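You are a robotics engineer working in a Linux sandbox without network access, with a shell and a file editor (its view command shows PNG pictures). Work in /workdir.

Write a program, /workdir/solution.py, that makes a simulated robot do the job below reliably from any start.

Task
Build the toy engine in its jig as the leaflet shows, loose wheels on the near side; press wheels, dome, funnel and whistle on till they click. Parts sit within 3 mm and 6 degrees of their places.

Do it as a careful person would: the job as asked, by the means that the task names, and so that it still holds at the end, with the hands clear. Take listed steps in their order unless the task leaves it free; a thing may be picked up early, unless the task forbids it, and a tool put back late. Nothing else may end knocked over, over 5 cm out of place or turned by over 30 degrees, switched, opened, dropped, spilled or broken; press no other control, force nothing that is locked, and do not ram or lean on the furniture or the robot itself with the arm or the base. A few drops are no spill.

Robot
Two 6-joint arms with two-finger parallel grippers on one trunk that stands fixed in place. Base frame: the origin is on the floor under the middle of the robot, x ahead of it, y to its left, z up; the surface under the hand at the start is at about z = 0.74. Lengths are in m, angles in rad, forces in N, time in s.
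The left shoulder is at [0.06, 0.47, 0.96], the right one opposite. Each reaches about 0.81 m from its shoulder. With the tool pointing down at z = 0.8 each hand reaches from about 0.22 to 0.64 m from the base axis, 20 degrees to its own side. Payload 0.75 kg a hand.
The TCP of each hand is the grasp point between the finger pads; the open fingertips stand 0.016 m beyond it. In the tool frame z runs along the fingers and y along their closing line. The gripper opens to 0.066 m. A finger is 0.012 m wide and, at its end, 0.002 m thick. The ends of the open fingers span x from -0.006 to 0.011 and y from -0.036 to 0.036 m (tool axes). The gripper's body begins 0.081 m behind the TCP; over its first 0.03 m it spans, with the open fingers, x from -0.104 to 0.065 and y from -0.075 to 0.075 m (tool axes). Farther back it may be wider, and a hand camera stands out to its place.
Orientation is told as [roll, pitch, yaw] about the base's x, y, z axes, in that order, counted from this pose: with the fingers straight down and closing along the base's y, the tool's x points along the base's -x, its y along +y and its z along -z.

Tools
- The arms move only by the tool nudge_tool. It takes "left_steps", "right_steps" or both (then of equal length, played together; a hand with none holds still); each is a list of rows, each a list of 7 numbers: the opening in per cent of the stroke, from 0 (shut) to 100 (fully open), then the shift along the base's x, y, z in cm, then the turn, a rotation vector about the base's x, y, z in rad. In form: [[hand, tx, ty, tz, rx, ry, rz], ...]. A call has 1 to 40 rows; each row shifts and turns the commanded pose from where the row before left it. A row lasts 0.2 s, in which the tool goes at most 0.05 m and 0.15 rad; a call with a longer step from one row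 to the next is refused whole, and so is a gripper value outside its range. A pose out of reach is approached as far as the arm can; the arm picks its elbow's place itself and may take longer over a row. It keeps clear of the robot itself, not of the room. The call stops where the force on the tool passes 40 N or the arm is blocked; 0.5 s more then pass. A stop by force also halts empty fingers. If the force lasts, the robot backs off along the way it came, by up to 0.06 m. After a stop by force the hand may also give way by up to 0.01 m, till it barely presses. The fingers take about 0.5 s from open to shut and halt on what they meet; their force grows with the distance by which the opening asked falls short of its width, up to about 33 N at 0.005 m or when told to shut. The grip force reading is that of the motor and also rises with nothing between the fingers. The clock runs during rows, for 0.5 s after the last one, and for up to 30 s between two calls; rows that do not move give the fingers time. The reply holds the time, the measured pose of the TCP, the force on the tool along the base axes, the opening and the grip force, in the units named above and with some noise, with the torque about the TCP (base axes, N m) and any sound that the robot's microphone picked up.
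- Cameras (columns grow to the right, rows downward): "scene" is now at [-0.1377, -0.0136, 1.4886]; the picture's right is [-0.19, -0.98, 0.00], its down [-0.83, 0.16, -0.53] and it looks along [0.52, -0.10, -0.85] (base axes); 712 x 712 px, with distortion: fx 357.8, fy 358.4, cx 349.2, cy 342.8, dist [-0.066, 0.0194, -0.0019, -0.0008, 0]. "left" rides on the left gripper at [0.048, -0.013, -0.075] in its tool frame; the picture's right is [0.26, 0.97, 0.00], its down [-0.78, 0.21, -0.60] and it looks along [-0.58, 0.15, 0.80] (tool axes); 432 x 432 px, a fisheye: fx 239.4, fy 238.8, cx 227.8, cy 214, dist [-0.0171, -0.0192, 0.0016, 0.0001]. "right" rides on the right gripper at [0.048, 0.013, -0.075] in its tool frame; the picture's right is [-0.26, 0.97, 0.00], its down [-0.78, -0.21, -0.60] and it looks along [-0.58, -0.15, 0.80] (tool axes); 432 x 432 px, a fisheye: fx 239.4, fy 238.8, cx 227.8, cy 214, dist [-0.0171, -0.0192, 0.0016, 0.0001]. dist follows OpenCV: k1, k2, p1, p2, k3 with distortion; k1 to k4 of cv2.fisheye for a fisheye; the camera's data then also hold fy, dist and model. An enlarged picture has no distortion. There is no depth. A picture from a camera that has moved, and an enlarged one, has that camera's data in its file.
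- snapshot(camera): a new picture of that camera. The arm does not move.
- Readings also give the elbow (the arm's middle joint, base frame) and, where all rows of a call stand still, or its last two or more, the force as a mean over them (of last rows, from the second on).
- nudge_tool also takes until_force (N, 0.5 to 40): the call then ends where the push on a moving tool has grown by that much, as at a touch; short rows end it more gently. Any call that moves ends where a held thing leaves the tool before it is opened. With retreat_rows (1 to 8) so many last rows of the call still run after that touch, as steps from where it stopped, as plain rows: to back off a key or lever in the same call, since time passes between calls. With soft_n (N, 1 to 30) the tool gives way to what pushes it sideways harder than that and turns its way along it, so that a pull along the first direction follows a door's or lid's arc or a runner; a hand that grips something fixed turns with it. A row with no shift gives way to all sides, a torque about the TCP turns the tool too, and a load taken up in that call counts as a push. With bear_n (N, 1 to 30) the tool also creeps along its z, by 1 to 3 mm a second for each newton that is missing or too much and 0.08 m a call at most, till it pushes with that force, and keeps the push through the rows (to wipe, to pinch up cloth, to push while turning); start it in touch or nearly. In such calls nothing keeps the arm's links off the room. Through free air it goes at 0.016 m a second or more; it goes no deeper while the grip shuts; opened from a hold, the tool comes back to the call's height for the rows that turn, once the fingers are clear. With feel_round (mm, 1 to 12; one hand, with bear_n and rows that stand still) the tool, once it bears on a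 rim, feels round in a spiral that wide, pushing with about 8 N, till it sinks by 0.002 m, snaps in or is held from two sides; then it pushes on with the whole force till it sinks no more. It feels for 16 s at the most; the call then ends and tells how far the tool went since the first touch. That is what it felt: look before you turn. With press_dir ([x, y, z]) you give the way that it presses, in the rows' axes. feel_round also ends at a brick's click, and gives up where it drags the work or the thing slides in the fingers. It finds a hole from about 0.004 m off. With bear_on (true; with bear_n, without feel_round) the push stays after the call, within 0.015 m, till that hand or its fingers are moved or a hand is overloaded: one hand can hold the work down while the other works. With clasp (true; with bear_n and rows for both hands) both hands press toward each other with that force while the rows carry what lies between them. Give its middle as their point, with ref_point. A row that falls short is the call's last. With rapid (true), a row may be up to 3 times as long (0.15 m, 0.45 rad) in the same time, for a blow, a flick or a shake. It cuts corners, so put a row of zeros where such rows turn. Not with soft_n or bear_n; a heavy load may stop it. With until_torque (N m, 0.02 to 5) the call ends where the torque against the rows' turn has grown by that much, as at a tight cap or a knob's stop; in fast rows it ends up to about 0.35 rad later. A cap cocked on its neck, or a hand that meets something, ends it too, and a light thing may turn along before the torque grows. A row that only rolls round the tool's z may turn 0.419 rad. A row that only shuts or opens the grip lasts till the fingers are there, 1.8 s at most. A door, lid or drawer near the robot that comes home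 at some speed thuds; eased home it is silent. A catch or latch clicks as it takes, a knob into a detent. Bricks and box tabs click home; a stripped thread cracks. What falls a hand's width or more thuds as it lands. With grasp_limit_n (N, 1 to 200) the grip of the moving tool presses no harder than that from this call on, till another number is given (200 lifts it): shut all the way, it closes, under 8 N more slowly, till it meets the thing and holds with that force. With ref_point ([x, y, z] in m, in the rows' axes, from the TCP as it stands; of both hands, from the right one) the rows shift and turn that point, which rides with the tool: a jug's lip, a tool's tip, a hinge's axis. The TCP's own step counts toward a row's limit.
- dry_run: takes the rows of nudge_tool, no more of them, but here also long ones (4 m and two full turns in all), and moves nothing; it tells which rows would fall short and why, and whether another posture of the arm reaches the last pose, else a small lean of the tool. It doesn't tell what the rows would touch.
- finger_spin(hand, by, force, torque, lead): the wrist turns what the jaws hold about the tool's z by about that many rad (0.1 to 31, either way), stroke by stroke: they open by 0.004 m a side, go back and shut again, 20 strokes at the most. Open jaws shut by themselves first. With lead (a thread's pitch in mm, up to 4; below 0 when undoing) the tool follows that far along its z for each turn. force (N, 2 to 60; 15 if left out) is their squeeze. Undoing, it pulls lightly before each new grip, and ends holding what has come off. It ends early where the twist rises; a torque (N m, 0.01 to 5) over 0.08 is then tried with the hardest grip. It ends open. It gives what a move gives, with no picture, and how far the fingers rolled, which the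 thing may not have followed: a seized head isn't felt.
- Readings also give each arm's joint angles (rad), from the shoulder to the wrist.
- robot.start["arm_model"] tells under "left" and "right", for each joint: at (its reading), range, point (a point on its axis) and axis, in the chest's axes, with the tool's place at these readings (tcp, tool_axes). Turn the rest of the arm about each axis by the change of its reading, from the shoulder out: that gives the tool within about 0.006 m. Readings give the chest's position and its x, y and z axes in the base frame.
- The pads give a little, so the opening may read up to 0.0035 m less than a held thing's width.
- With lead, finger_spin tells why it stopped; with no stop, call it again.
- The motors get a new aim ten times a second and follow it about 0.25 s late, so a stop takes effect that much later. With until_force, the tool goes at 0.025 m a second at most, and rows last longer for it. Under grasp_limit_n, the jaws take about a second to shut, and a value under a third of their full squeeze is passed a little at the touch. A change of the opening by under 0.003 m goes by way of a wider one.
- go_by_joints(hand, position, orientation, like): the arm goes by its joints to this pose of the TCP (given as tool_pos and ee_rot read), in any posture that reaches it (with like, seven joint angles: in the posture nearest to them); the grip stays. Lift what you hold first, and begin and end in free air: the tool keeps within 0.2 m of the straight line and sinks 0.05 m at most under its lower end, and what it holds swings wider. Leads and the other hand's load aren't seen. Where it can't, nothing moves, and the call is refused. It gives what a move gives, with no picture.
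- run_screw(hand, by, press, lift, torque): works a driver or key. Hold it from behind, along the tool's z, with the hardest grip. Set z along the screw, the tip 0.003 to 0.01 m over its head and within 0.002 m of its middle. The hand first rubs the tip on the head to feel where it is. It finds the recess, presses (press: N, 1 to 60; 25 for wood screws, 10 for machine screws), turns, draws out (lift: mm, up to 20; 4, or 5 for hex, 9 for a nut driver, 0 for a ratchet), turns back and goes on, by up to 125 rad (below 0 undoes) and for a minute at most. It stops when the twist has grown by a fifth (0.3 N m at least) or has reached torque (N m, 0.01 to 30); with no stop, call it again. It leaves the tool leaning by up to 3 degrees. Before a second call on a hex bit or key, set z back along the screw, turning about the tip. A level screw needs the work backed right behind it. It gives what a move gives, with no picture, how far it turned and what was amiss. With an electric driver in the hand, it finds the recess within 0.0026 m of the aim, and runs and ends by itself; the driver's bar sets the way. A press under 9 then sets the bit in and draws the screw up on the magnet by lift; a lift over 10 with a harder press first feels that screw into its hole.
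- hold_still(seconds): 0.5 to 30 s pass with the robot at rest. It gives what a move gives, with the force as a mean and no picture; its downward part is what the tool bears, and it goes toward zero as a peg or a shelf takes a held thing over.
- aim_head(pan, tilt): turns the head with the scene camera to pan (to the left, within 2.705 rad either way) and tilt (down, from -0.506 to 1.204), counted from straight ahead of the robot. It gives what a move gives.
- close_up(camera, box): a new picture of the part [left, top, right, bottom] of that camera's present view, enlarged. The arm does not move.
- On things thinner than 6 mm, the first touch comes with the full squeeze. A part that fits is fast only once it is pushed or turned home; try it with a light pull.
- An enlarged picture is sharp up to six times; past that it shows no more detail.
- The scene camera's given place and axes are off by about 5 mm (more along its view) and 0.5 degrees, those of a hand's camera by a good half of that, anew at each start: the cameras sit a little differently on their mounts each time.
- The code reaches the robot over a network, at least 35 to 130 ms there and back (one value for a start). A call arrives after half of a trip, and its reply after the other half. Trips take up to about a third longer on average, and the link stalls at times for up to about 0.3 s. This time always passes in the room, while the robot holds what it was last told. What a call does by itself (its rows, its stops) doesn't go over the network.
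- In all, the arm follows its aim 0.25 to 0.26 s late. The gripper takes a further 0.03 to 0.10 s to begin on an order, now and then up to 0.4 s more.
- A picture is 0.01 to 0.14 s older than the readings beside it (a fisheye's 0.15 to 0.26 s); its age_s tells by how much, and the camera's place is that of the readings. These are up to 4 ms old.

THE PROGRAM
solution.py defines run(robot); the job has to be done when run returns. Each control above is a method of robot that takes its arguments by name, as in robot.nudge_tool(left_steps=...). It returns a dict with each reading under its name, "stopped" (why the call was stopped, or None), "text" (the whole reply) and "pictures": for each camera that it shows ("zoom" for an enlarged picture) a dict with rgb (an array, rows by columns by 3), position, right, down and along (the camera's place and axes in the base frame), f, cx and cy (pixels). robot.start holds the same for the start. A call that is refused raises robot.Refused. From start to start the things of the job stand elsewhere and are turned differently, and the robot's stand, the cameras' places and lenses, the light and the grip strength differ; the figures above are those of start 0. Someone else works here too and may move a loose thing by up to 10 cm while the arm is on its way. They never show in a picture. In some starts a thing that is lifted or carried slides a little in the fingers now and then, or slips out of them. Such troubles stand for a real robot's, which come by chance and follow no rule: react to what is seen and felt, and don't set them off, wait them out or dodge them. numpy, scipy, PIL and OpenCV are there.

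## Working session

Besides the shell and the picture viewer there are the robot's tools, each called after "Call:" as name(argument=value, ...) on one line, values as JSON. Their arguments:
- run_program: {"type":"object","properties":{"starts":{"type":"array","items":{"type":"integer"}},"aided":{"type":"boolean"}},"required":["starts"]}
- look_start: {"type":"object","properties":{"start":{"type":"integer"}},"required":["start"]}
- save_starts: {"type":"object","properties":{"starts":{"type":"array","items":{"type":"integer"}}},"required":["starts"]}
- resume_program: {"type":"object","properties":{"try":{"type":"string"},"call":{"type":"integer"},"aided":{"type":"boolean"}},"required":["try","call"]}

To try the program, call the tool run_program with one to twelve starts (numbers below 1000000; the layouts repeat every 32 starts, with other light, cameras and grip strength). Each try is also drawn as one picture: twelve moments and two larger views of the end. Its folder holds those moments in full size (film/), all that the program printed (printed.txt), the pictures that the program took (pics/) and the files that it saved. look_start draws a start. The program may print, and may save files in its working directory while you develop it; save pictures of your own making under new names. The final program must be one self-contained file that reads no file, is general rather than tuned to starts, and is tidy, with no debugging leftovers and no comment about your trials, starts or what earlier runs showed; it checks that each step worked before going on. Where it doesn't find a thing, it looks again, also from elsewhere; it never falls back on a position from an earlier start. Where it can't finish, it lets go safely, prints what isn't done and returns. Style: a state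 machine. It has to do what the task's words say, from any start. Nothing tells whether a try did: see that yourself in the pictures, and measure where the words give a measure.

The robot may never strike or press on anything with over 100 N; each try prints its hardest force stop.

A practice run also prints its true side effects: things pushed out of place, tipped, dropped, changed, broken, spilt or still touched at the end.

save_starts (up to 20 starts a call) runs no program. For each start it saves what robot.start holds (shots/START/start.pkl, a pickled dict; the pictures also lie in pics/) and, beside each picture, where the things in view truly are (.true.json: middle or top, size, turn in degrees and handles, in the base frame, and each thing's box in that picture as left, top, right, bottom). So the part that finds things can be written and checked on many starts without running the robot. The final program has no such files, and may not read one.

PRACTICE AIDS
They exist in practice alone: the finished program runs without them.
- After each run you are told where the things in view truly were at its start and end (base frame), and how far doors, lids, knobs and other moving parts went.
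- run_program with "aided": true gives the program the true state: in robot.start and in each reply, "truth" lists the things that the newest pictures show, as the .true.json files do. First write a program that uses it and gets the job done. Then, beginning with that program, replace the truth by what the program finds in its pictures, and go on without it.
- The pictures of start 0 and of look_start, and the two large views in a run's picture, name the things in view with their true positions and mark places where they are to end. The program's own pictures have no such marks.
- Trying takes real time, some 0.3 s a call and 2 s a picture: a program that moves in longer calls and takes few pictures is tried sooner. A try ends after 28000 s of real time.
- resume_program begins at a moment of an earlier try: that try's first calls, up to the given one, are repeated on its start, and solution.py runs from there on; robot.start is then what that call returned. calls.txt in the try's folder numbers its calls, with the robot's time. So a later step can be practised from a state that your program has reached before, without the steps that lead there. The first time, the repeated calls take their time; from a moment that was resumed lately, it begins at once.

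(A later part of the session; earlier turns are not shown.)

```bash
cd /workdir; cat src/i_hands.py
```

```text
# ----------------------------------------------------------------------------- handling

RETRY_OFFSETS = np.array([(0, 0, 0), (0, 0, 0), (0, 1.3, 0.012), (0, -1.3, -0.012), (1.3, 0, -0.012), (-1.3, 0, 0.012)]) * (MM, MM, 1)


class Load:
    """A part in the fingers. hold is where the hand is seen to be in the part's frame, and taken is where it closed."""

    def __init__(self, arm, thing, grasp, hold):
        self.arm, self.thing, self.grasp, self.hold, self.taken = arm, thing, grasp, hold, hold

    @property
    def place(self):
        return self.arm.tool @ inv(self.hold)

    @property
    def firm(self):
        return -5 * MM < self.arm.gap - self.grasp.width < 3 * MM


class Hands:
    """What the arms can do with the parts. One arm works at a time, while the other is parked."""

    def __init__(self, link, eyes, arms, world):
        self.link, self.eyes, self.arms, self.world = link, eyes, arms, world
        self.calibrated, self.out, self.load, self.way_out = set(), None, None, None

    def along(self, vector):
        """A vector of the jig's frame in the world."""
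        return self.world.jig[:3, :3] @ vector

    def park(self):
        if self.out:
            self.travel(self.out, PARKING[self.out.hand], self.out.opening)
            self.out = None

    def travel(self, arm, tool, opening=0.0):
        """Takes the hand to a pose by a way that clears everything, once the other arm is out of the way."""
        if self.out is not arm:
            self.park()
            self.out = arm
        goal = arm.calibration.joints(arm.hand, tool)
        if not np.isfinite(goal).all():
            raise Trouble(f"a pose is out of the {arm.hand} arm's reach")
        load = self.load.thing.kind.bodies(inv(self.load.hold)) if self.load else []
        cluster = Cluster(hand_bodies(np.eye(4), arm.gap) + (load or finger_bodies(np.eye(4), opening)))
        planner = Planner(self.world, self.arms, self.world.bodies(self.load and self.load.thing))
        self.way_out = None
        for posture in planner.route(arm, cluster, goal, 0.02 if arm in self.calibrated else 0.045):
            if norm(posture - arm.goal) > 0.005:
                arm.swing(posture)
            arm.opening = opening

    def outlooks(self, arm, point, count):
        """Postures, well above everything, in which the hand's camera looks at a point."""
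        random, planner, postures = np.random.default_rng(0), Planner(self.world, self.arms, self.world.bodies()), []
        toward = unit((SHOULDERS[arm.hand] - point) * (1, 1, 0))
        for _ in range(20 * count):
            place = point + toward * random.uniform(0, 0.3) + random.uniform((-0.1, -0.1, 0.12), (0.1, 0.1, 0.26))
            tool = pose(place, rot(np.r_[random.normal(0, 0.45, 2), 0]) @ rot(Z * random.uniform(-np.pi, np.pi)) @ DOWN)
            camera, q = tool @ CAMERA_MOUNTS[arm.hand], arm.reach(tool)
            if strain(q) < 2 and camera[:3, 2] @ unit(point + Z * 0.04 - camera[:3, 3]) > 0.88 and len(postures) < count:
                room, height = planner.clearance(arm, hand_cluster(66), q, 0.05)
                postures += [(q, tool, point - camera[:3, 3])] if room >= 0.05 and height > 0.11 else []
        return postures

    def look_down(self, arm, point):
        """The hand's view of a point from steeply above and past the fingers; None if it cannot look there."""
        def flaw(posture):
            _, tool, sight = posture
            around = point + np.r_[np.eye(3), -np.eye(3)] * 0.025
            return unit(sight)[2] + sum(finger.hides(point - sight, around).mean() for finger in finger_bodies(tool, FULL_GAP))

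        if not (postures := self.outlooks(arm, point, 60)):
            return None
        self.travel(arm, min(postures, key=flaw)[1], opening=FULL_GAP)
        return self.eyes.hand_view(arm)

    def examine(self, thing):
        """Looks for a part where it is believed to be, with one hand's camera and then the other's. Tells whether it is there."""
        arms = sorted(self.arms, key=lambda arm: norm(SHOULDERS[arm.hand] - thing.middle) - 0.1 * (arm is self.out))
        return any((view := self.look_down(arm, thing.middle)) and self.eyes.confirm(arm, view, thing) for arm in arms)

    def calibrate(self, arm):
        """Looks at the jig from the postures that tell the most about the arm, and at the fingers."""
        def worth(k):
            distance = norm(postures[k][2])
            noise = np.repeat([distance ** 2 * 0.01, distance * 0.008], 3) ** 2
            return np.linalg.slogdet(arm.calibration.camera_doubt(arm.hand, postures[k][0]) / noise + np.eye(6))[1]

        postures, seen = self.outlooks(arm, self.world.jig[:3, 3], 150), 0
        for gap in [FULL_GAP, 0.02, 0.04] * 4:
            if seen < 7 and postures:
                self.travel(arm, postures.pop(max(range(len(postures)), key=worth))[1], opening=gap)
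                view = self.eyes.hand_view(arm)
                seen += self.eyes.sight_engine(arm, view) is not None
                self.eyes.sight_fingers(arm, view)
        if seen < 4:
            raise Trouble(f"the {arm.hand} hand's camera does not find the jig")
        self.calibrated.add(arm)

    def sweep(self, fallen):
        """Looks over the table with the hands' cameras till all parts are found, first where the head cannot see."""
        jig = self.world.jig[:3, 3]
        for places in ([(-0.2, 0.12), (-0.2, 0.38)], [(0.1, 0.08), (0.12, 0.38), (-0.05, 0.3)]):
            for (arm, side), (x, y) in itertools.product(zip(self.arms, (1, -1)), places):
                point = jig + (x, side * y, 0)
                if self.world.missing() and (view := self.look_down(arm, point)):
                    self.world.things += self.eyes.search(view, point, 0.2, self.world.missing(), fallen)

    def grasp(self, thing, choice):
        """Closes the fingers on a part. Tells whether it still lay where the choice was made for."""
        arm, grasp, turn = choice.arm, choice.grasp, inv(thing.pose) @ choice.place
        self.travel(arm, shifted(choice.tool @ BACK, Z * 0.025), opening=grasp.opening)
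        for doubt, back in ((3 * MM, 0.022), (1 * MM, 0.004)):
            view = self.eyes.hand_view(arm)
            if not self.eyes.locate_loose(arm, view, thing, doubt, 12 * doubt):
                found = self.eyes.search(view, thing.middle, 0.14, [thing.kind], True, without=thing)
                if not found:
                    self.world.forget(thing)
                    raise Trouble(f"the {thing.kind.name} is not where it was")
                thing.pose = found[0].pose
                self.withdraw()
                return False
            target = thing.pose @ turn @ grasp.tool
            self.way_out = target @ BACK
            arm.glide(target @ pose(-Z * back))
        arm.settle(target @ pose(-Z * back), tolerance(1.5, 1.5, 1.5, 0.03), PADS)
        arm.settle(target, tolerance(1, 1, 0.8, 0.03), PADS)
        arm.set_gap(0)
        off, closing = difference(inv(thing.pose @ turn) @ arm.tool, grasp.tool), grasp.tool[:3, 1]
        hold = stepped(grasp.tool, np.r_[off[:3] - closing * (off[:3] @ closing), closing * (off[3:] @ closing)])
        load = Load(arm, thing, grasp, hold)
        if not load.firm:
            arm.set_gap(grasp.opening)
            grasp.cost += 1
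            raise Trouble(f"the fingers did not close squarely on the {thing.kind.name}")
        self.load, self.way_out = load, shifted(arm.tool, Z * LIFT)
        return True

    def withdraw(self):
        """Takes the hand out of the narrow place where it is, if it is in one."""
        if self.way_out is not None:
            target, self.way_out = self.way_out, None
            self.out.glide(target)

    def let_go(self, relaxed=True):
        """Opens the fingers so far that they keep as clear of the part as of its neighbours."""
        load, arm = self.load, self.load.arm
        planner = Planner(self.world, self.arms, self.world.bodies(load.thing))

        def room(gap):
            cluster = hand_cluster(round(gap / MM))
            return min([(gap - load.grasp.width) / 2] + [planner.obstacles.clearance(cluster, arm.tool @ back, 0.01) + 1 * MM
                                                         for back in (np.eye(4), BACK)])

        if relaxed:
            arm.relax()
        load.thing.pose = load.place
        self.load, self.way_out = None, arm.tool @ BACK
        arm.set_gap(max(np.linspace(load.grasp.release, min(load.grasp.width + 0.022, FULL_GAP), 8), key=room))
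        self.withdraw()

    def check_hold(self, view, doubt=1.0):
        """Sees how the part is held. Tells how well it shows."""
        load = self.load
        load.thing.pose = load.place
        close = self.eyes.enlarged(load.arm.hand, view, load.thing.middle, 0.035) if load.thing.kind is AXLE else view
        return self.eyes.sight_held(close, load, doubt) if load.firm else 0.0

    def learn_hold(self):
        """Sees how the part has been taken while it is still over the table, where it shows best."""
        if self.check_hold(self.eyes.hand_view(self.load.arm), doubt=2.4) < 0.45:
            raise Trouble(f"the {self.load.thing.kind.name} has not come up in the fingers as it was taken")
        self.load.taken = self.load.hold

    def look(self, seat=np.eye(4)):
        """Checks the part in the fingers. Gives its seat on the engine, as the same picture shows it."""
        load, view = self.load, self.eyes.hand_view(self.load.arm)
        load.thing.pose = load.place
        fix = self.eyes.sight_engine(load.arm, view)
        if self.check_hold(view) < 0.45:
            raise Trouble(f"the {load.thing.kind.name} is not in the fingers as it was")
        return view, seat if fix is None else fix @ seat

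    def set_down(self, choice):
        """Lowers the part till the table bears it; from higher up if it does not show how it is held."""
        load, arm = self.load, self.load.arm
        self.travel(arm, pose(Z * 0.035) @ choice.place @ load.hold)
        doubt = 1.5 * MM if self.check_hold(self.eyes.hand_view(arm), doubt=2.0) > 0.6 else 0.012
        target = choice.place @ load.hold
        self.way_out = shifted(target, Z * LIFT)
        arm.glide(shifted(target, Z * (4 * MM + 2 * doubt)))
        arm.advance(target, PADS, -Z, -doubt, 2.5 * MM, 2.5 * MM)
        self.let_go()
        load.thing.pose, load.thing.relays = choice.place, load.thing.relays + 1
        if not self.eyes.locate_loose(arm, self.eyes.hand_view(arm), load.thing, 3 * MM, 0.2):
            raise Trouble(f"the {load.thing.kind.name} does not lie as it was set down")

    def unload(self):
        """Backs the hand out and sets down what it holds; a part that has left the fingers counts as missing."""
        self.withdraw()
        load = self.load
        if load and not load.firm:
            self.load = None
            self.world.things.remove(load.thing)
        elif load:
            load.thing.pose = load.place
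            plan = plan_unloading(self.world, self.arms, load.thing, Choice(0, load.arm, load.grasp.slid(load.hold), load.place))
            if not plan:
                raise Trouble(f"there is no place to put the {load.thing.kind.name} down")
            self.set_down(plan.put)

    def rake(self, plan):
        """Pushes a part over the table with the lower end of the footplate, and lays that back."""
        load, arm, thing = self.load, self.load.arm, plan.raked
        self.travel(arm, pose(Z * 0.035) @ plan.put.place @ load.hold)
        self.look()
        start, corners = plan.put.place @ load.hold, apply(plan.put.place, PLATE.corners)
        self.way_out = shifted(start, Z * LIFT)
        thing.relays += 1
        arm.glide(shifted(start, Z * 4 * MM))
        arm.settle(start, tolerance(2, 2, 1.2, 0.03), apply(inv(start), corners[corners[:, 2].argmin()]), tries=4)
        arm.glide(shifted(start, plan.stroke + unit(plan.stroke) * 8 * MM), 0.008)
        self.way_out, thing.pose = shifted(arm.tool, Z * LIFT - unit(plan.stroke) * 0.025), shifted(thing.pose, plan.stroke)
        self.withdraw()
        self.set_down(plan.pick)

    def hover(self, step, choice, offset):
        """Brings the part to an offset from its place. Gives that place, in a turn that suits how it is now held."""
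        load = self.load
        self.learn_hold()
        for _ in range(3):
            place = pose(-Z * step.short) @ choice.place
            self.travel(load.arm, pose(self.along(offset)) @ place @ load.hold)
            view, _ = self.look()
            if (slide := np.abs(difference(load.hold, choice.grasp.tool) / tolerance(2, 2, 2, 0.04)).max()) < 1:
                break
            planner = Planner(self.world, [load.arm], self.world.bodies(load.thing))
            choices = planner.fits(step, [(load.arm, load.grasp.slid(load.hold))]).ranked(1)
            if not choices and slide > 2:
                raise Trouble(f"the {step.kind.name} has slid too far in the fingers")
            choice = first(choices) or choice
            if norm(difference(pose(-Z * step.short) @ choice.place, place)) < 0.01:
                break
        return view, place

    def fit(self, step, choice):
        """Lowers the part onto the engine, searching a little if it lands on a rim. A cap is then pressed home."""
        load, arm = self.load, self.load.arm
        _, place = self.hover(step, choice, step.aside + Z * (step.catches[0] + 0.012))
        self.way_out, middle = arm.tool, apply(self.world.jig, (0, step.y, step.place[2, 3]))
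        self.link.clicked()
        for x, y, turn in RETRY_OFFSETS:
            seated = self.aim(place, self.along(step.aside) + Z * (step.catches[0] + 0.005))
            target, point = motion(np.r_[self.along(step.aside) + (x, y, 0), 0, 0, turn], middle) @ seated, apply(inv(seated), middle)
            if self.lower(step, target, point):
                break
            arm.relax()
            arm.advance(shifted(arm.tool, Z * (step.catches[0] + arm.miss(target, point)[2])), point, Z, 0, 5 * MM, 8 * MM, gain=0.3)
        else:
            raise Trouble(f"{step} does not go in")
        if step.kind in CAPS:
            load.thing.home = self.press(arm, apply(inv(load.hold), load.thing.kind.middle))
        if step.kind is AXLE:
            self.rest_axle(seated)
        self.let_go(relaxed=step.kind is not AXLE)
        load.thing.pose, load.thing.step = place, step

    def aim(self, place, offset):
        """Holds the part at an offset from its place and looks. Gives the hand's pose that would seat it."""
        load = self.load
        for _ in range(3):
            load.arm.glide(pose(offset) @ place @ load.hold)
            hold = load.hold
            seat = self.look(place)[1]
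            if (np.abs(difference(load.hold, hold)) < tolerance(3, 3, 3, 0.04)).all():
                return seat @ load.hold
        raise Trouble(f"the {load.thing.kind.name} keeps sliding in the fingers")

    def lower(self, step, target, point):
        """Goes down past each catch in short strides, easing off where the part binds. Tells whether it got past them all."""
        arm = self.load.arm

        def descend(height, stride, patience, gain=0.7, enough=0.0):
            return arm.advance(target, point, -Z, height, stride, patience, gain) or -arm.miss(target, point)[2] < enough

        def slide(height, gain):
            for stride in (4 * MM if step.kind is ROOF else 8 * MM, 3 * MM, 3 * MM):
                if descend(height, stride, 8 * MM, gain, enough=height + 2 * MM):
                    return True
                arm.relax()
            return False

        for catch in step.catches:
            if not slide(catch + 2.5 * MM, 0.7):
                return False
            arm.settle(shifted(target, Z * (catch + 2 * MM)), tolerance(0.5, 0.5, 2, 0.008), point, tries=3)
            past = functools.partial(descend, max(catch - 5 * MM, step.short), 2 * MM, 4 * MM, enough=catch - 3.5 * MM)
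            if not (past() or step.kind is KEEPER and arm.rub(point, self.along(Y * 1 * MM)) and past(gain=0)):
                return False
        if step.kind is AXLE:
            return slide(3 * MM, 0.3)
        if slide(max(3 * MM, step.short), 0.3):
            descend(step.short or -1.5 * MM, 1.5 * MM, 2.5 * MM, gain=0)
        return True

    def rest_axle(self, level):
        """An axle only just balances in its slot: its wheel end is laid down first, and drawn lightly against the chassis."""
        arm, across = self.load.arm, self.along(Y)
        dipped = motion(np.r_[Z * 1 * MM - across * (arm.miss(level, PADS)[:3] @ across), across * 3 * DEG], apply(level, PADS)) @ level
        arm.glide(shifted(dipped, self.along(np.array([2.5, 0, 1]) * MM)))
        if arm.advance(dipped, PADS, self.along(-X), 0.4 * MM, 1.5 * MM, 4 * MM, gain=0.5):
            arm.advance(dipped, PADS, self.along(-X), -2.5 * MM, 1.2 * MM, 1.8 * MM, gain=0.5)

    def press(self, arm, point):
        """Bears down harder and harder. Tells whether something has clicked."""
        for force in (5, 9, 14, 20):
            arm.bear(-Z * force, point)
            if self.link.clicked():
                return True
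        return False

    def thread(self, step, choice):
        """Slides the wheel onto its axle, which is watched through the wheel's hole, and levels the two."""
        load, arm, axle = self.load, self.load.arm, self.world.in_line(AXLE, step)
        view, place = self.hover(step, choice, np.array([-0.025, 0, 0.042]))
        seen = self.eyes.sight_axle(self.eyes.enlarged(arm.hand, view, apply(axle.pose, Z * 0.06), 0.016), axle, 0.4)
        turn, way = rot(turn_between(place[:3, 2], axle.pose[:3, 2])) @ place[:3, :3], -axle.pose[:3, 2]

        def miss(distance=0.0):
            """What the hand has to do to hold the wheel's face in line with the axle, at a distance before its end."""
            return arm.miss(pose(apply(axle.pose, Z * (AXLE.height + distance)), turn) @ load.hold, hub)

        def aside():
            return miss()[:3] - way * (miss()[:3] @ way)

        hub, fine = inv(load.hold)[:3, 3], tolerance(0.6, 0.2, 0.2, 0.005)
        self.way_out = pose(apply(axle.pose, Z * (AXLE.height + 0.018)), turn) @ load.hold
        arm.glide(shifted(self.way_out, way * 4 * MM))
        arm.settle(shifted(self.way_out, way * 9 * MM), tolerance(2, 1, 1, 0.015), hub, tries=4)
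        for looks, allowed in enumerate(np.linspace(0.5, 1.4, 10) * MM):
            held, shows = self.eyes.sight_through_wheel(load, axle, (0.2, 0.8, 1.2))
            seen, hub = seen or shows, inv(load.hold)[:3, 3]
            if (left := miss()[:3] @ way) < 3.5 * MM and norm(aside()) < allowed and held and seen:
                break
            if looks > 2 and not seen:
                raise Trouble(f"the axle for {step} does not show")
            arm.steer(miss(max(left - 4 * MM, 2.3 * MM)), hub, fine)
        else:
            raise Trouble(f"{step} does not line up with its axle")
        start, stride, depth, axle.astray = axle.middle, left + 2.5 * MM, -left, True
        for _ in range(6):
            arm.steer(np.r_[0.7 * aside(), 0, 0, 0], hub, fine, way * stride)
            if depth < 1 * MM and norm(aside()) > 2.6 * MM:
                raise Trouble(f"{step} has missed its axle")
            self.eyes.sight_through_wheel(load, axle, (1.0, 0.4, 0.4))
            depth, stride = -miss()[:3] @ way, 2.3 * MM
            if depth > 7 * MM or (axle.middle - start) @ way > 4.5 * MM or (place - load.place)[:3, 3] @ way < 2.5 * MM:
                break
        if depth < 4.5 * MM:
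            raise Trouble(f"{step} does not go onto its axle")
        start = arm.tool
        end = pose(self.along(np.array([-0.8 * MM, (load.place - place)[:3, 3] @ self.along(Y), 0.5 * MM]))) @ place @ load.hold
        for share in (0.5, 1):
            arm.steer(arm.miss(stepped(start, difference(end, start) * share), hub), hub, fine)
        self.let_go()
        load.thing.pose, load.thing.step, axle.pose, axle.astray = place, step, self.world.jig @ axle.step.place, False

    def poke(self, thing, hub, radius, stroke):
        """Pushes a part toward its place with the shut fingers, and stays there. Tells how far short they came to rest."""
        thing.pose = self.world.jig @ thing.step.place
        choice = Planner(self.world, self.arms, self.world.bodies(thing)).pokes(thing, apply(thing.pose, hub), radius, stroke)
        if not choice:
            return None
        arm, start = choice.arm, shifted(choice.tool, -stroke)
        self.travel(arm, shifted(start, Z * 0.025))
        self.way_out = arm.tool
        self.eyes.sight_engine(arm, self.eyes.hand_view(arm), without=thing)
        arm.glide(shifted(start, Z * 5 * MM))
        arm.settle(start, tolerance(1.5, 1.5, 1, 0.03), PADS, tries=3)
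        arm.advance(choice.tool, PADS, unit(stroke), -5 * MM, 3 * MM, 4.5 * MM)
        return arm.miss(choice.tool, PADS)[:3] @ unit(stroke)

    def push_flush(self, axle):
        """Pushes an axle in till its fixed wheel lies against the chassis."""
        stroke, axle.astray = 0.017 if axle.astray else 0.011, False
        if self.poke(axle, np.zeros(3), 0.015, self.along(-X * stroke)) is not None:
            self.out.relax()
            self.out.shift(self.along(X * 4 * MM))
            self.withdraw()

    def push_down(self, thing):
        """Pushes a part down from above, beside the peg if that stands out of it."""
        top = Z * thing.kind.height + X * 0.013 * (thing.kind in (SMOKEBOX, CAB, ROOF))
        high = max(0, thing.middle[2] - apply(self.world.jig @ thing.step.place, thing.kind.middle)[2])
        self.link.clicked()
        if (short := self.poke(thing, top, 0, -Z * (high + 8 * MM))) is None:
            raise Trouble(f"no hand can get at {thing.step} to press it")
        thing.home = self.press(self.out, PADS) if thing.kind in CAPS else abs(short) < 2.5 * MM
        self.out.relax()
        self.withdraw()
        if short < -3.5 * MM and not thing.home:
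            self.world.things.remove(thing)
            raise Trouble(f"the fingers do not feel {thing.step}")

    def pinch(self, wheel):
        """Presses a wheel onto its axle: one fingertip bears on the far wheel's tread while the other closes on the hub."""
        world, axle = self.world, self.world.in_line(AXLE, wheel.step)
        others = [body for thing in world.things if thing not in (wheel, axle) for body in thing.bodies]
        choice = Planner(world, self.arms, world.fixtures() + [Body(JIG, world.jig)] + others).pinches(wheel.step)
        if not choice:
            raise Trouble(f"no hand can get at {wheel.step} to press it")
        arm, outward, tip = choice.arm, choice.place[:3, 2], inv(choice.grasp.tool)[:3, 3]
        astride = shifted(choice.tool, self.along(-X * 4 * MM))
        self.travel(arm, shifted(astride, outward * 0.028), opening=FULL_GAP)
        self.way_out = arm.tool
        arm.settle(shifted(astride, outward * 0.028), tolerance(1, 2, 2, 0.02), tip, tries=2)
        arm.advance(astride, tip, -outward, 7 * MM, 5 * MM, 5 * MM)
        view = self.eyes.hand_view(arm)
        self.eyes.sight_engine(arm, view)
        wheel.pose = world.jig @ shifted(wheel.step.place, -X * 2 * MM)
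        if not self.eyes.locate(view, wheel, spread_of((2 * MM, 0.4 * MM, 0.4 * MM), 0), 0.5):
            raise Trouble(f"{wheel.step} does not show")
        hub = apply(inv(world.jig) @ wheel.pose, Z * WHEEL.height)[0]
        target = shifted(choice.tool, self.along(X * (hub + 0.0357)))
        arm.settle(shifted(target, outward * 3 * MM), tolerance(0.5, 1, 1, 0.01), tip)
        arm.settle(shifted(target, outward * 0.5 * MM), tolerance(0.4, 0.8, 0.5, 0.01), tip)
        clicked = self.squeeze(arm, tip, outward)
        arm.relax()
        arm.set_gap(FULL_GAP)
        self.withdraw()
        wheel.home = axle.home = clicked or self.link.clicked()
        if wheel.home:
            wheel.pose = world.jig @ wheel.step.place

    def squeeze(self, arm, tip, outward):
        """Bears on the tread, dragging the fingertip so that the wheelset does not tip, and closes. Tells whether it has clicked."""
        def stray():
            return (apply(inv(self.world.jig) @ arm.tool, tip * (1, arm.gap / FULL_GAP, 1))[0] - 23.5 * MM) / MM

        self.link.clicked()
        for bearing in (2.5, 5, 8, 12, 16):
            arm.bear(-outward * bearing - self.along(X) * np.clip(min(0.6 * bearing, 4.5) + 1.5 * stray(), 0, 9), tip)
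        opening = arm.gap - 7.5 * MM
        for grip, bearing, push in ((12, 16, 0), (12, 21, 2), (16, 21, 2)):
            if not -3 < stray() < 4:
                break
            arm.set_gap(opening, grip)
            if self.link.clicked():
                return True
            arm.bear(-outward * bearing + self.along(X) * push, tip)
            if self.link.clicked():
                return True
        return False

    def inspect(self, thing):
        """Checks, with the hand that has just let go, that a part is on the engine, and whether it is right down."""
        view, level = self.eyes.hand_view(self.out), thing.middle[2]
        self.eyes.sight_engine(self.out, view, without=thing)
        if not (thing.home or self.eyes.sight_seated(view, thing)):
            raise Trouble(f"{thing.step} does not show in its place")
        if thing.kind not in (AXLE, WHEEL, *CAPS):
            thing.home = thing.middle[2] < level + 2.5 * MM
        if thing.home:
            thing.pose = self.world.jig @ thing.step.place
```

```bash
cd /workdir; cat src/h_eyes.py src/j_job.py
```

```text
# ----------------------------------------------------------------------------- seeing

class Bore:
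    """A wheel seen so closely that it hides everything but what shows through its hole."""

    colour, margin = "wood", 0.0

    def __init__(self, place):
        self.pose = place

    def hides(self, eye, points, skin=0):
        eye, points = apply(inv(self.pose), eye), apply(inv(self.pose), points)
        crossings = [eye + (points - eye) * ((depth - eye[2]) / (points - eye)[:, 2:]).clip(0, 1) for depth in (0.7 * MM, 11.3 * MM)]
        return np.linalg.norm(np.array(crossings)[..., :2], axis=-1).max(0) > 4.15 * MM


class Eyes:
    """Keeps the world up to date with the head camera and the hands' cameras."""

    def __init__(self, link, world):
        self.link, self.world, self.mats = link, world, {hand: [] for hand in HANDS}

    def head_view(self):
        view = View(self.link.call("snapshot", camera="scene")["pictures"]["scene"])
        view.balance(self.world.mat_points())
        return view

    def enlarged(self, camera, whole, point, radius):
        """A camera's enlarged view of a ball about a point."""
        half = np.clip(whole.focal[0] * radius / norm(point - whole.eye), 36, whole.size.min() / 2)
        u, v = whole.project(point).clip(half, whole.size - half)
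        box = [int(u - half), int(v - half), int(u + half), int(v + half)]
        view = View(self.link.call("close_up", camera=camera, box=box)["pictures"]["zoom"])
        view.pose, view.mat, view.fingers = whole.pose @ inv(whole.given) @ view.pose, whole.mat, whole.fingers
        if camera == "scene":
            view.balance(self.world.mat_points(), whole.mat)
        return view

    def find_jig(self):
        """Finds the jig where the head looks, and the leaflet behind it. Tells whether the jig was there."""
        world, ahead = self.world, 0.7 * self.link.readings["head pan, tilt"][0]
        world.jig = pose((0.48, ahead, TABLE))
        whole = self.head_view()
        for offset in (0, 0.08, -0.08, 0.18, -0.18):
            world.jig = pose((0.48, ahead + offset, TABLE))
            world.jig = Match([whole], world.engine(), [], world.jig[:3, 3], spread_of((0.05, 0.05, 0), (0, 0, 0.03))).motion @ world.jig
            close = self.enlarged("scene", whole, world.jig[:3, 3] + Z * 0.05, 0.19)
            match = Match([close], world.engine(), [], world.jig[:3, 3], spread_of((0.005, 0.005, 0), (0, 0, 0.02)))
            if match.score > 0.6:
                world.jig = match.motion @ world.jig
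                break
        else:
            return False
        guesses = [shifted(world.jig, np.array([x, y, 0])) for x in (0.2, 0.3) for y in (-0.07, 0.07)]
        matches = [(Match([whole], [Body(LEAFLET, guess, "white")], world.engine(), guess[:3, 3],
                          spread_of((0.04, 0.04, 0), (0, 0, 0.15))), guess) for guess in guesses]
        match, guess = max(matches, key=lambda pair: pair[0].score)
        world.leaflet = match.motion @ guess
        return True

    def survey(self, fallen):
        """Checks each loose part with the head camera, and looks for those that are not where they were."""
        world, whole, jig = self.world, self.head_view(), self.world.jig[:3, 3]
        views = [self.enlarged("scene", whole, np.array([x, jig[1] + y, TABLE]), radius)
                 for x, radius in ((0.63, 0.25), (0.36, 0.26)) for y in (0, 0.38, -0.38)]
        ground = Ground(views, jig[:2] - (0.245, 0.62), jig[:2] + (0.37, 0.62), world.fixtures() + world.engine())
        unseen = [thing for thing in world.loose_things() if ground.hidden(thing)]
        gone = [thing for thing in world.loose_things() if thing not in unseen and not ground.confirms(thing, world.bodies(thing))]
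        world.things = [thing for thing in world.things if thing not in gone + unseen]
        ground.cover(world.loose())
        for thing in ground.find(world.missing(), world.bodies(), fallen, world.believes):
            thing.relays = max([other.relays for other in gone if other.kind is thing.kind], default=0)
            if not any(other.kind is thing.kind and norm(other.middle - thing.middle) < 0.025 for other in unseen):
                world.things.append(thing)
        for thing in unseen:
            if thing.kind in world.missing() and all(norm(thing.middle - other.middle) > 0.02 for other in world.things):
                world.things.append(thing)

    def engine_view(self):
        """The head camera's enlarged view of the engine, laid onto the jig."""
        world = self.world
        view = self.enlarged("scene", self.head_view(), world.jig[:3, 3] + Z * 0.07, 0.15)
        match = Match([view], world.engine()[:1], world.engine()[1:] + world.loose(), world.jig[:3, 3] + Z * 0.04, spread_of(4 * MM, 0.008))
        if match.score > 0.5:
            view.pose = inv(match.motion) @ view.pose
        return view

    def hand_view(self, arm):
        self.link.call("hold_still", seconds=0.5)
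        arm.read()
        view = View(self.link.call("snapshot", camera=arm.hand)["pictures"][arm.hand])
        view.ride(arm)
        if len(self.mats[arm.hand]) < 7:
            view.balance(self.world.mat_points())
            self.mats[arm.hand].append(view.mat)
        view.balance(self.world.mat_points(), np.median(self.mats[arm.hand], 0))
        return view

    def sight_engine(self, arm, view, without=None):
        """Matches the engine and learns from it. Gives the motion from where it is believed to be to where it is seen."""
        doubt = 2 * arm.calibration.camera_doubt(arm.hand, arm.q) + np.diag(np.repeat([0.8 * MM, 0.003], 3) ** 2)
        match = Match([view], self.world.engine(without), view.fingers + self.world.loose() + (without.bodies if without else []),
                      view.eye, np.linalg.cholesky(doubt))
        if match.score < 0.55 or match.count < 40:
            return None
        seen = inv(match.motion) @ view.pose
        arm.calibration.add_sighting(arm.hand, arm.q, seen, match.covariance)
        view.ride(arm)
        return view.pose @ inv(seen)

    @staticmethod
    def sight_fingers(arm, view):
        """Learns the camera's mount from how it sees the fingers."""
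        view.pose = arm.calibration.mount(arm.hand)
        match = Match([view], finger_bodies(np.eye(4), arm.gap), [], view.eye, spread_of(3 * MM, 0.005))
        if match.score > 0.6:
            arm.calibration.add_mount(arm.hand, inv(match.motion) @ view.pose, match.covariance)

    def locate(self, view, thing, spread, least=0.62, farthest=np.inf):
        """Matches a part where it is believed to be. Tells whether it shows there."""
        match = Match([view], thing.bodies, view.fingers + self.world.bodies(thing), thing.middle, spread)
        if match.score < least or match.count < 12 or np.abs(match.amounts).max() > farthest:
            return False
        thing.pose = match.motion @ thing.pose
        return True

    def sight_seated(self, view, thing):
        """Matches a part on the engine, in its place or short of it. Tells whether it shows."""
        if thing.kind is AXLE:
            return self.sight_axle(view, thing, 0.55)
        place, entry = self.world.jig @ thing.step.place, self.world.jig[:3, :3] @ thing.step.entry
        spreads = ([((2, 0.6, 0.8), 0), ((3, 1, 1.5), (0, 0.1, 0.06))] if thing.kind is WHEEL
                   else [((1.3, 0.8, 1.5), 0), ((1.3, 0.8, 7), 0)])
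        seen = any(self.locate(view, thing, spread_of(np.array(shift) * MM, turn), 0.6, farthest=5) for shift, turn in spreads)
        thing.pose = shifted(place, entry * (entry @ (thing.middle - apply(place, thing.kind.middle))))
        return seen

    def confirm(self, arm, whole, thing):
        """Whether a hand's view from above shows a part about where it is believed to be."""
        self.sight_engine(arm, whole, without=thing)
        view = self.enlarged(arm.hand, whole, thing.middle, 0.03 + np.ptp(thing.kind.corners, axis=0).max() / 2)
        if not thing.step:
            return self.locate_loose(arm, view, thing, 4 * MM, 0.05)
        return self.sight_axle(view, thing, 0.6, rough=True) if thing.kind is AXLE else self.sight_seated(view, thing)

    def locate_loose(self, arm, view, thing, shift, turn):
        height = np.sqrt(arm.calibration.camera_doubt(arm.hand, arm.q)[2, 2] + (0.5 * MM) ** 2)
        return self.locate(view, thing, thing.doubt(shift, height, turn))

    def search(self, view, point, radius, kinds, fallen, without=None):
        """The parts of some kinds that a hand's view shows about a point, beside those that are known."""
        known = view.fingers + self.world.bodies(without)
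        return Ground([view], point[:2] - radius, point[:2] + radius, known).find(kinds, known, fallen, self.world.believes)

    def sight_held(self, view, load, doubt=1.0):
        """Matches the part in the fingers, as it was taken or as it has slid since. Tells how well it shows."""
        tool, kind = load.arm.tool, load.thing.kind
        place = tool @ inv(load.taken)

        def match(slide, swing, tilt):
            spread = np.kron(np.eye(2), tool[:3, :3]) @ spread_of((slide, 0.4 * MM, slide), (tilt, swing, tilt))
            if kind is AXLE:
                spread[:3] -= 0.9 * np.outer(place[:3, 2], place[:3, 2]) @ spread[:3]
            return Match([view], kind.bodies(place), view.fingers + self.world.bodies(load.thing),
                         apply(tool, (PAD_MIDDLE, 0, FINGERTIP - 3 * MM)), spread, plain=kind is AXLE)

        sure, best = 0.55 if kind is AXLE else 0.78, match(*np.array([0.5 * MM, 0.008, 0.005]) * doubt)
        if best.score < 0.85:
            slid = max((match(*sizes) for sizes in ((1.5 * MM, 0.03, 0.015), (5 * MM, 0.2, 0.02))), key=lambda option: option.score)
            if slid.score > max(sure, best.score + 0.15):
                best, load.taken = slid, inv(slid.motion @ place) @ tool
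        if best.score > sure:
            load.hold = inv(best.motion @ place) @ tool
        return best.score

    def sight_axle(self, view, axle, least, rough=False):
        """Matches an axle in its slot, where it tips over the chassis' far edge: its shaft, or roughly by its wheel. Tells whether it shows."""
        motions = np.array([[0.6 * MM, 0, 0, 0, 0, 0], [0.7 * MM, 0, 0, 0, 0.045, 0], [0, 0.4 * MM, 0, 0, 0, 0],
                            [0, 0, 0, 0, 0, 0.01], [0, 0, 0.2 * MM, 0, 0, 0]]).T * (2.5 if rough else 1)
        match = Match([view], axle.bodies if rough else axle.bodies[1:], view.fingers + self.world.bodies(axle),
                      apply(self.world.jig, (0.02, axle.step.y, 0.028)), np.kron(np.eye(2), self.world.jig[:3, :3]) @ motions, plain=not rough)
        if match.score > least:
            axle.pose = match.motion @ axle.pose
        return match.score > least

    def sight_through_wheel(self, load, axle, doubts):
        """Matches the held wheel's hole and the axle's end that shows in it. Tells of each whether it was there."""
        def sight_hole():
            hole = Match([view], [Body(WHEEL_FACE, load.place, "red")], [], load.place[:3, 3], spread_of(0.6 * MM, 0), plain=True)
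            if hole.score > 0.5:
                load.hold = inv(hole.motion @ load.place) @ load.arm.tool
            return hole.score > 0.5

        whole = self.hand_view(load.arm)
        view = self.enlarged(load.arm.hand, whole, apply(load.place, WHEEL.middle), 0.013)
        held = sight_hole() or (self.sight_held(whole, load) > 0.8) | sight_hole()
        x, y, depth = apply(inv(load.place) @ axle.pose, Z * AXLE.height)
        place = shifted(axle.pose, load.place[:3, :3] @ (-x, -y, 0) * (depth > 0))
        end = Match([view], AXLE.bodies(place)[1:], [Bore(load.place)], apply(place, Z * AXLE.height),
                    np.kron(np.eye(2), self.world.jig[:3, :3]) @ spread_of(np.array(doubts) * MM, 0), plain=True)
        if held and end.score > 0.4:
            axle.pose = end.motion @ place
        return held, held and end.score > 0.4


# ----------------------------------------------------------------------------- the job

SETBACKS_A_STEP = 8


class Job:
    """The state machine: each state does one thing, checks it, and returns the next state."""

    def __init__(self, robot):
        self.link, self.world = Link(robot), World()
        calibration = Calibration(np.array([0.48, 0, TABLE + 0.04]))
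        self.arms = [Arm(self.link, hand, calibration) for hand in HANDS]
        self.eyes = Eyes(self.link, self.world)
        self.hands = Hands(self.link, self.eyes, self.arms, self.world)
        self.plan, self.unsure, self.setbacks = None, False, Counter()

    def run(self, state):
        while state:
            try:
                state = state()
            except Trouble as trouble:
                print(f"Setback: {trouble}.")
                self.setbacks[self.world.next_step] += 1
                state = self.recover if self.setbacks[self.world.next_step] <= SETBACKS_A_STEP else self.give_up

    def start(self):
        """Clears the view and finds the jig, turning the head if need be, and then the parts."""
        for arm in self.arms:
            arm.swing(arm.reach(PARKING[arm.hand]))
        for pan in (None, 0.0, 0.3, -0.3):
            if pan is not None:
                self.link.call("aim_head", pan=pan, tilt=1.0)
            if self.eyes.find_jig():
                self.eyes.survey(fallen=False)
                return self.calibrate
        self.world.jig = None
        raise Trouble("the jig is not to be seen")

    def calibrate(self):
        for arm in self.arms[::-1]:
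            if arm not in self.hands.calibrated:
                self.hands.calibrate(arm)
        self.hands.sweep(fallen=False)
        return self.choose

    def choose(self):
        world, step = self.world, self.world.next_step
        if len(self.hands.calibrated) < len(self.arms):
            return self.calibrate
        if any(thing.astray for thing in world.things):
            return self.push_back
        if self.unsure:
            return self.survey
        if world.unsecured() and not any(map(world.lacks, STEPS[:6])):
            return self.press
        if step is None:
            return self.finish
        self.plan = (step is STEPS[0] or step.kind is PLATE) and plan_ahead(world, self.arms) or plan_step(world, self.arms, step)
        if not self.plan:
            return self.doubt
        return self.verify if self.plan.raked else self.pick

    def doubt(self):
        """There is no plan: the parts that are needed, and those by the jig, may not lie as they seemed to."""
        world, step = self.world, self.world.next_step
        beside = in_the_way(world, [], [Body(APRON, world.jig)])
        for thing in world.loose_things():
            if (thing.kind is step.kind or thing in beside) and not self.hands.examine(thing):
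                world.forget(thing)
        raise Trouble(f"there is no way to fit {step}")

    def verify(self):
        """Has a close look at a part before it is pushed about."""
        thing, before = self.plan.raked, self.plan.raked.middle
        if not self.hands.examine(thing):
            self.world.forget(thing)
            raise Trouble(f"the {thing.kind.name} is not where it was")
        return self.choose if norm(thing.middle - before) > 4 * MM else self.pick

    def pick(self):
        if not self.hands.grasp(self.plan.thing, self.plan.pick):
            return self.choose
        self.hands.withdraw()
        return self.fit if self.plan.step else self.rake if self.plan.raked else self.set_down

    def set_down(self):
        self.hands.set_down(self.plan.put)
        return self.choose

    def rake(self):
        self.hands.rake(self.plan)
        return self.survey

    def fit(self):
        (self.hands.thread if self.plan.step.kind is WHEEL else self.hands.fit)(self.plan.step, self.plan.put)
        return self.inspect

    def inspect(self):
        self.hands.inspect(self.plan.thing)
        return self.choose

    def push_back(self):
        self.hands.push_flush(first(thing for thing in self.world.things if thing.astray))
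        return self.choose

    def press(self):
        """Presses home a part that has not clicked or is not right down."""
        thing = self.world.unsecured()[0]
        thing.presses += 1
        if thing.kind is WHEEL:
            self.hands.push_flush(self.world.in_line(AXLE, thing.step))
            self.hands.pinch(thing)
        else:
            self.hands.push_down(thing)
        if not thing.home and thing.presses > 1:
            raise Trouble(f"{thing.step} does not go home")
        return self.choose

    def survey(self):
        """Checks the parts on the engine that may have come off, and then those on the table."""
        world = self.world
        for thing in world.unsecured():
            if thing.kind is AXLE and world.in_line(WHEEL, thing.step):
                continue
            if not self.hands.examine(thing):
                world.things.remove(thing)
            thing.astray |= thing.kind is AXLE and abs(thing.pose[2, 2]) > 0.18
        self.hands.park()
        self.eyes.survey(fallen=True)
        self.hands.sweep(fallen=True)
        if (step := world.next_step) and step.kind in world.missing():
            if self.hands.examine(dropped_in := Thing(step.kind, world.jig @ step.place, step)):
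                world.things.append(dropped_in)
        self.unsure = False
        return self.choose

    def recover(self):
        """Backs the hand out, and puts down what it still holds."""
        if self.world.jig is None:
            return self.start
        self.unsure = True
        self.hands.unload()
        return self.choose

    def finish(self):
        self.hands.park()
        view = self.eyes.engine_view()
        unseen = [str(thing.step) for thing in self.world.things
                  if thing.kind in (WHEEL, *CAPS) and not (self.eyes.sight_seated(view, thing) or self.hands.examine(thing))]
        self.hands.park()
        print("The engine is built." if not unseen else f"All is fitted, but the last pictures do not confirm {', '.join(unseen)}.")

    def give_up(self):
        """Lets go safely and tells what is not done."""
        for action in (self.hands.unload, self.hands.unload, self.hands.park) if self.world.jig is not None else ():
            with contextlib.suppress(Trouble):
                action()
        print("Not done:", ", ".join(str(step) for step in STEPS if self.world.lacks(step) or not self.world.part_of(step).home))


def run(robot):
    job = Job(robot)
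    job.run(job.start)
```

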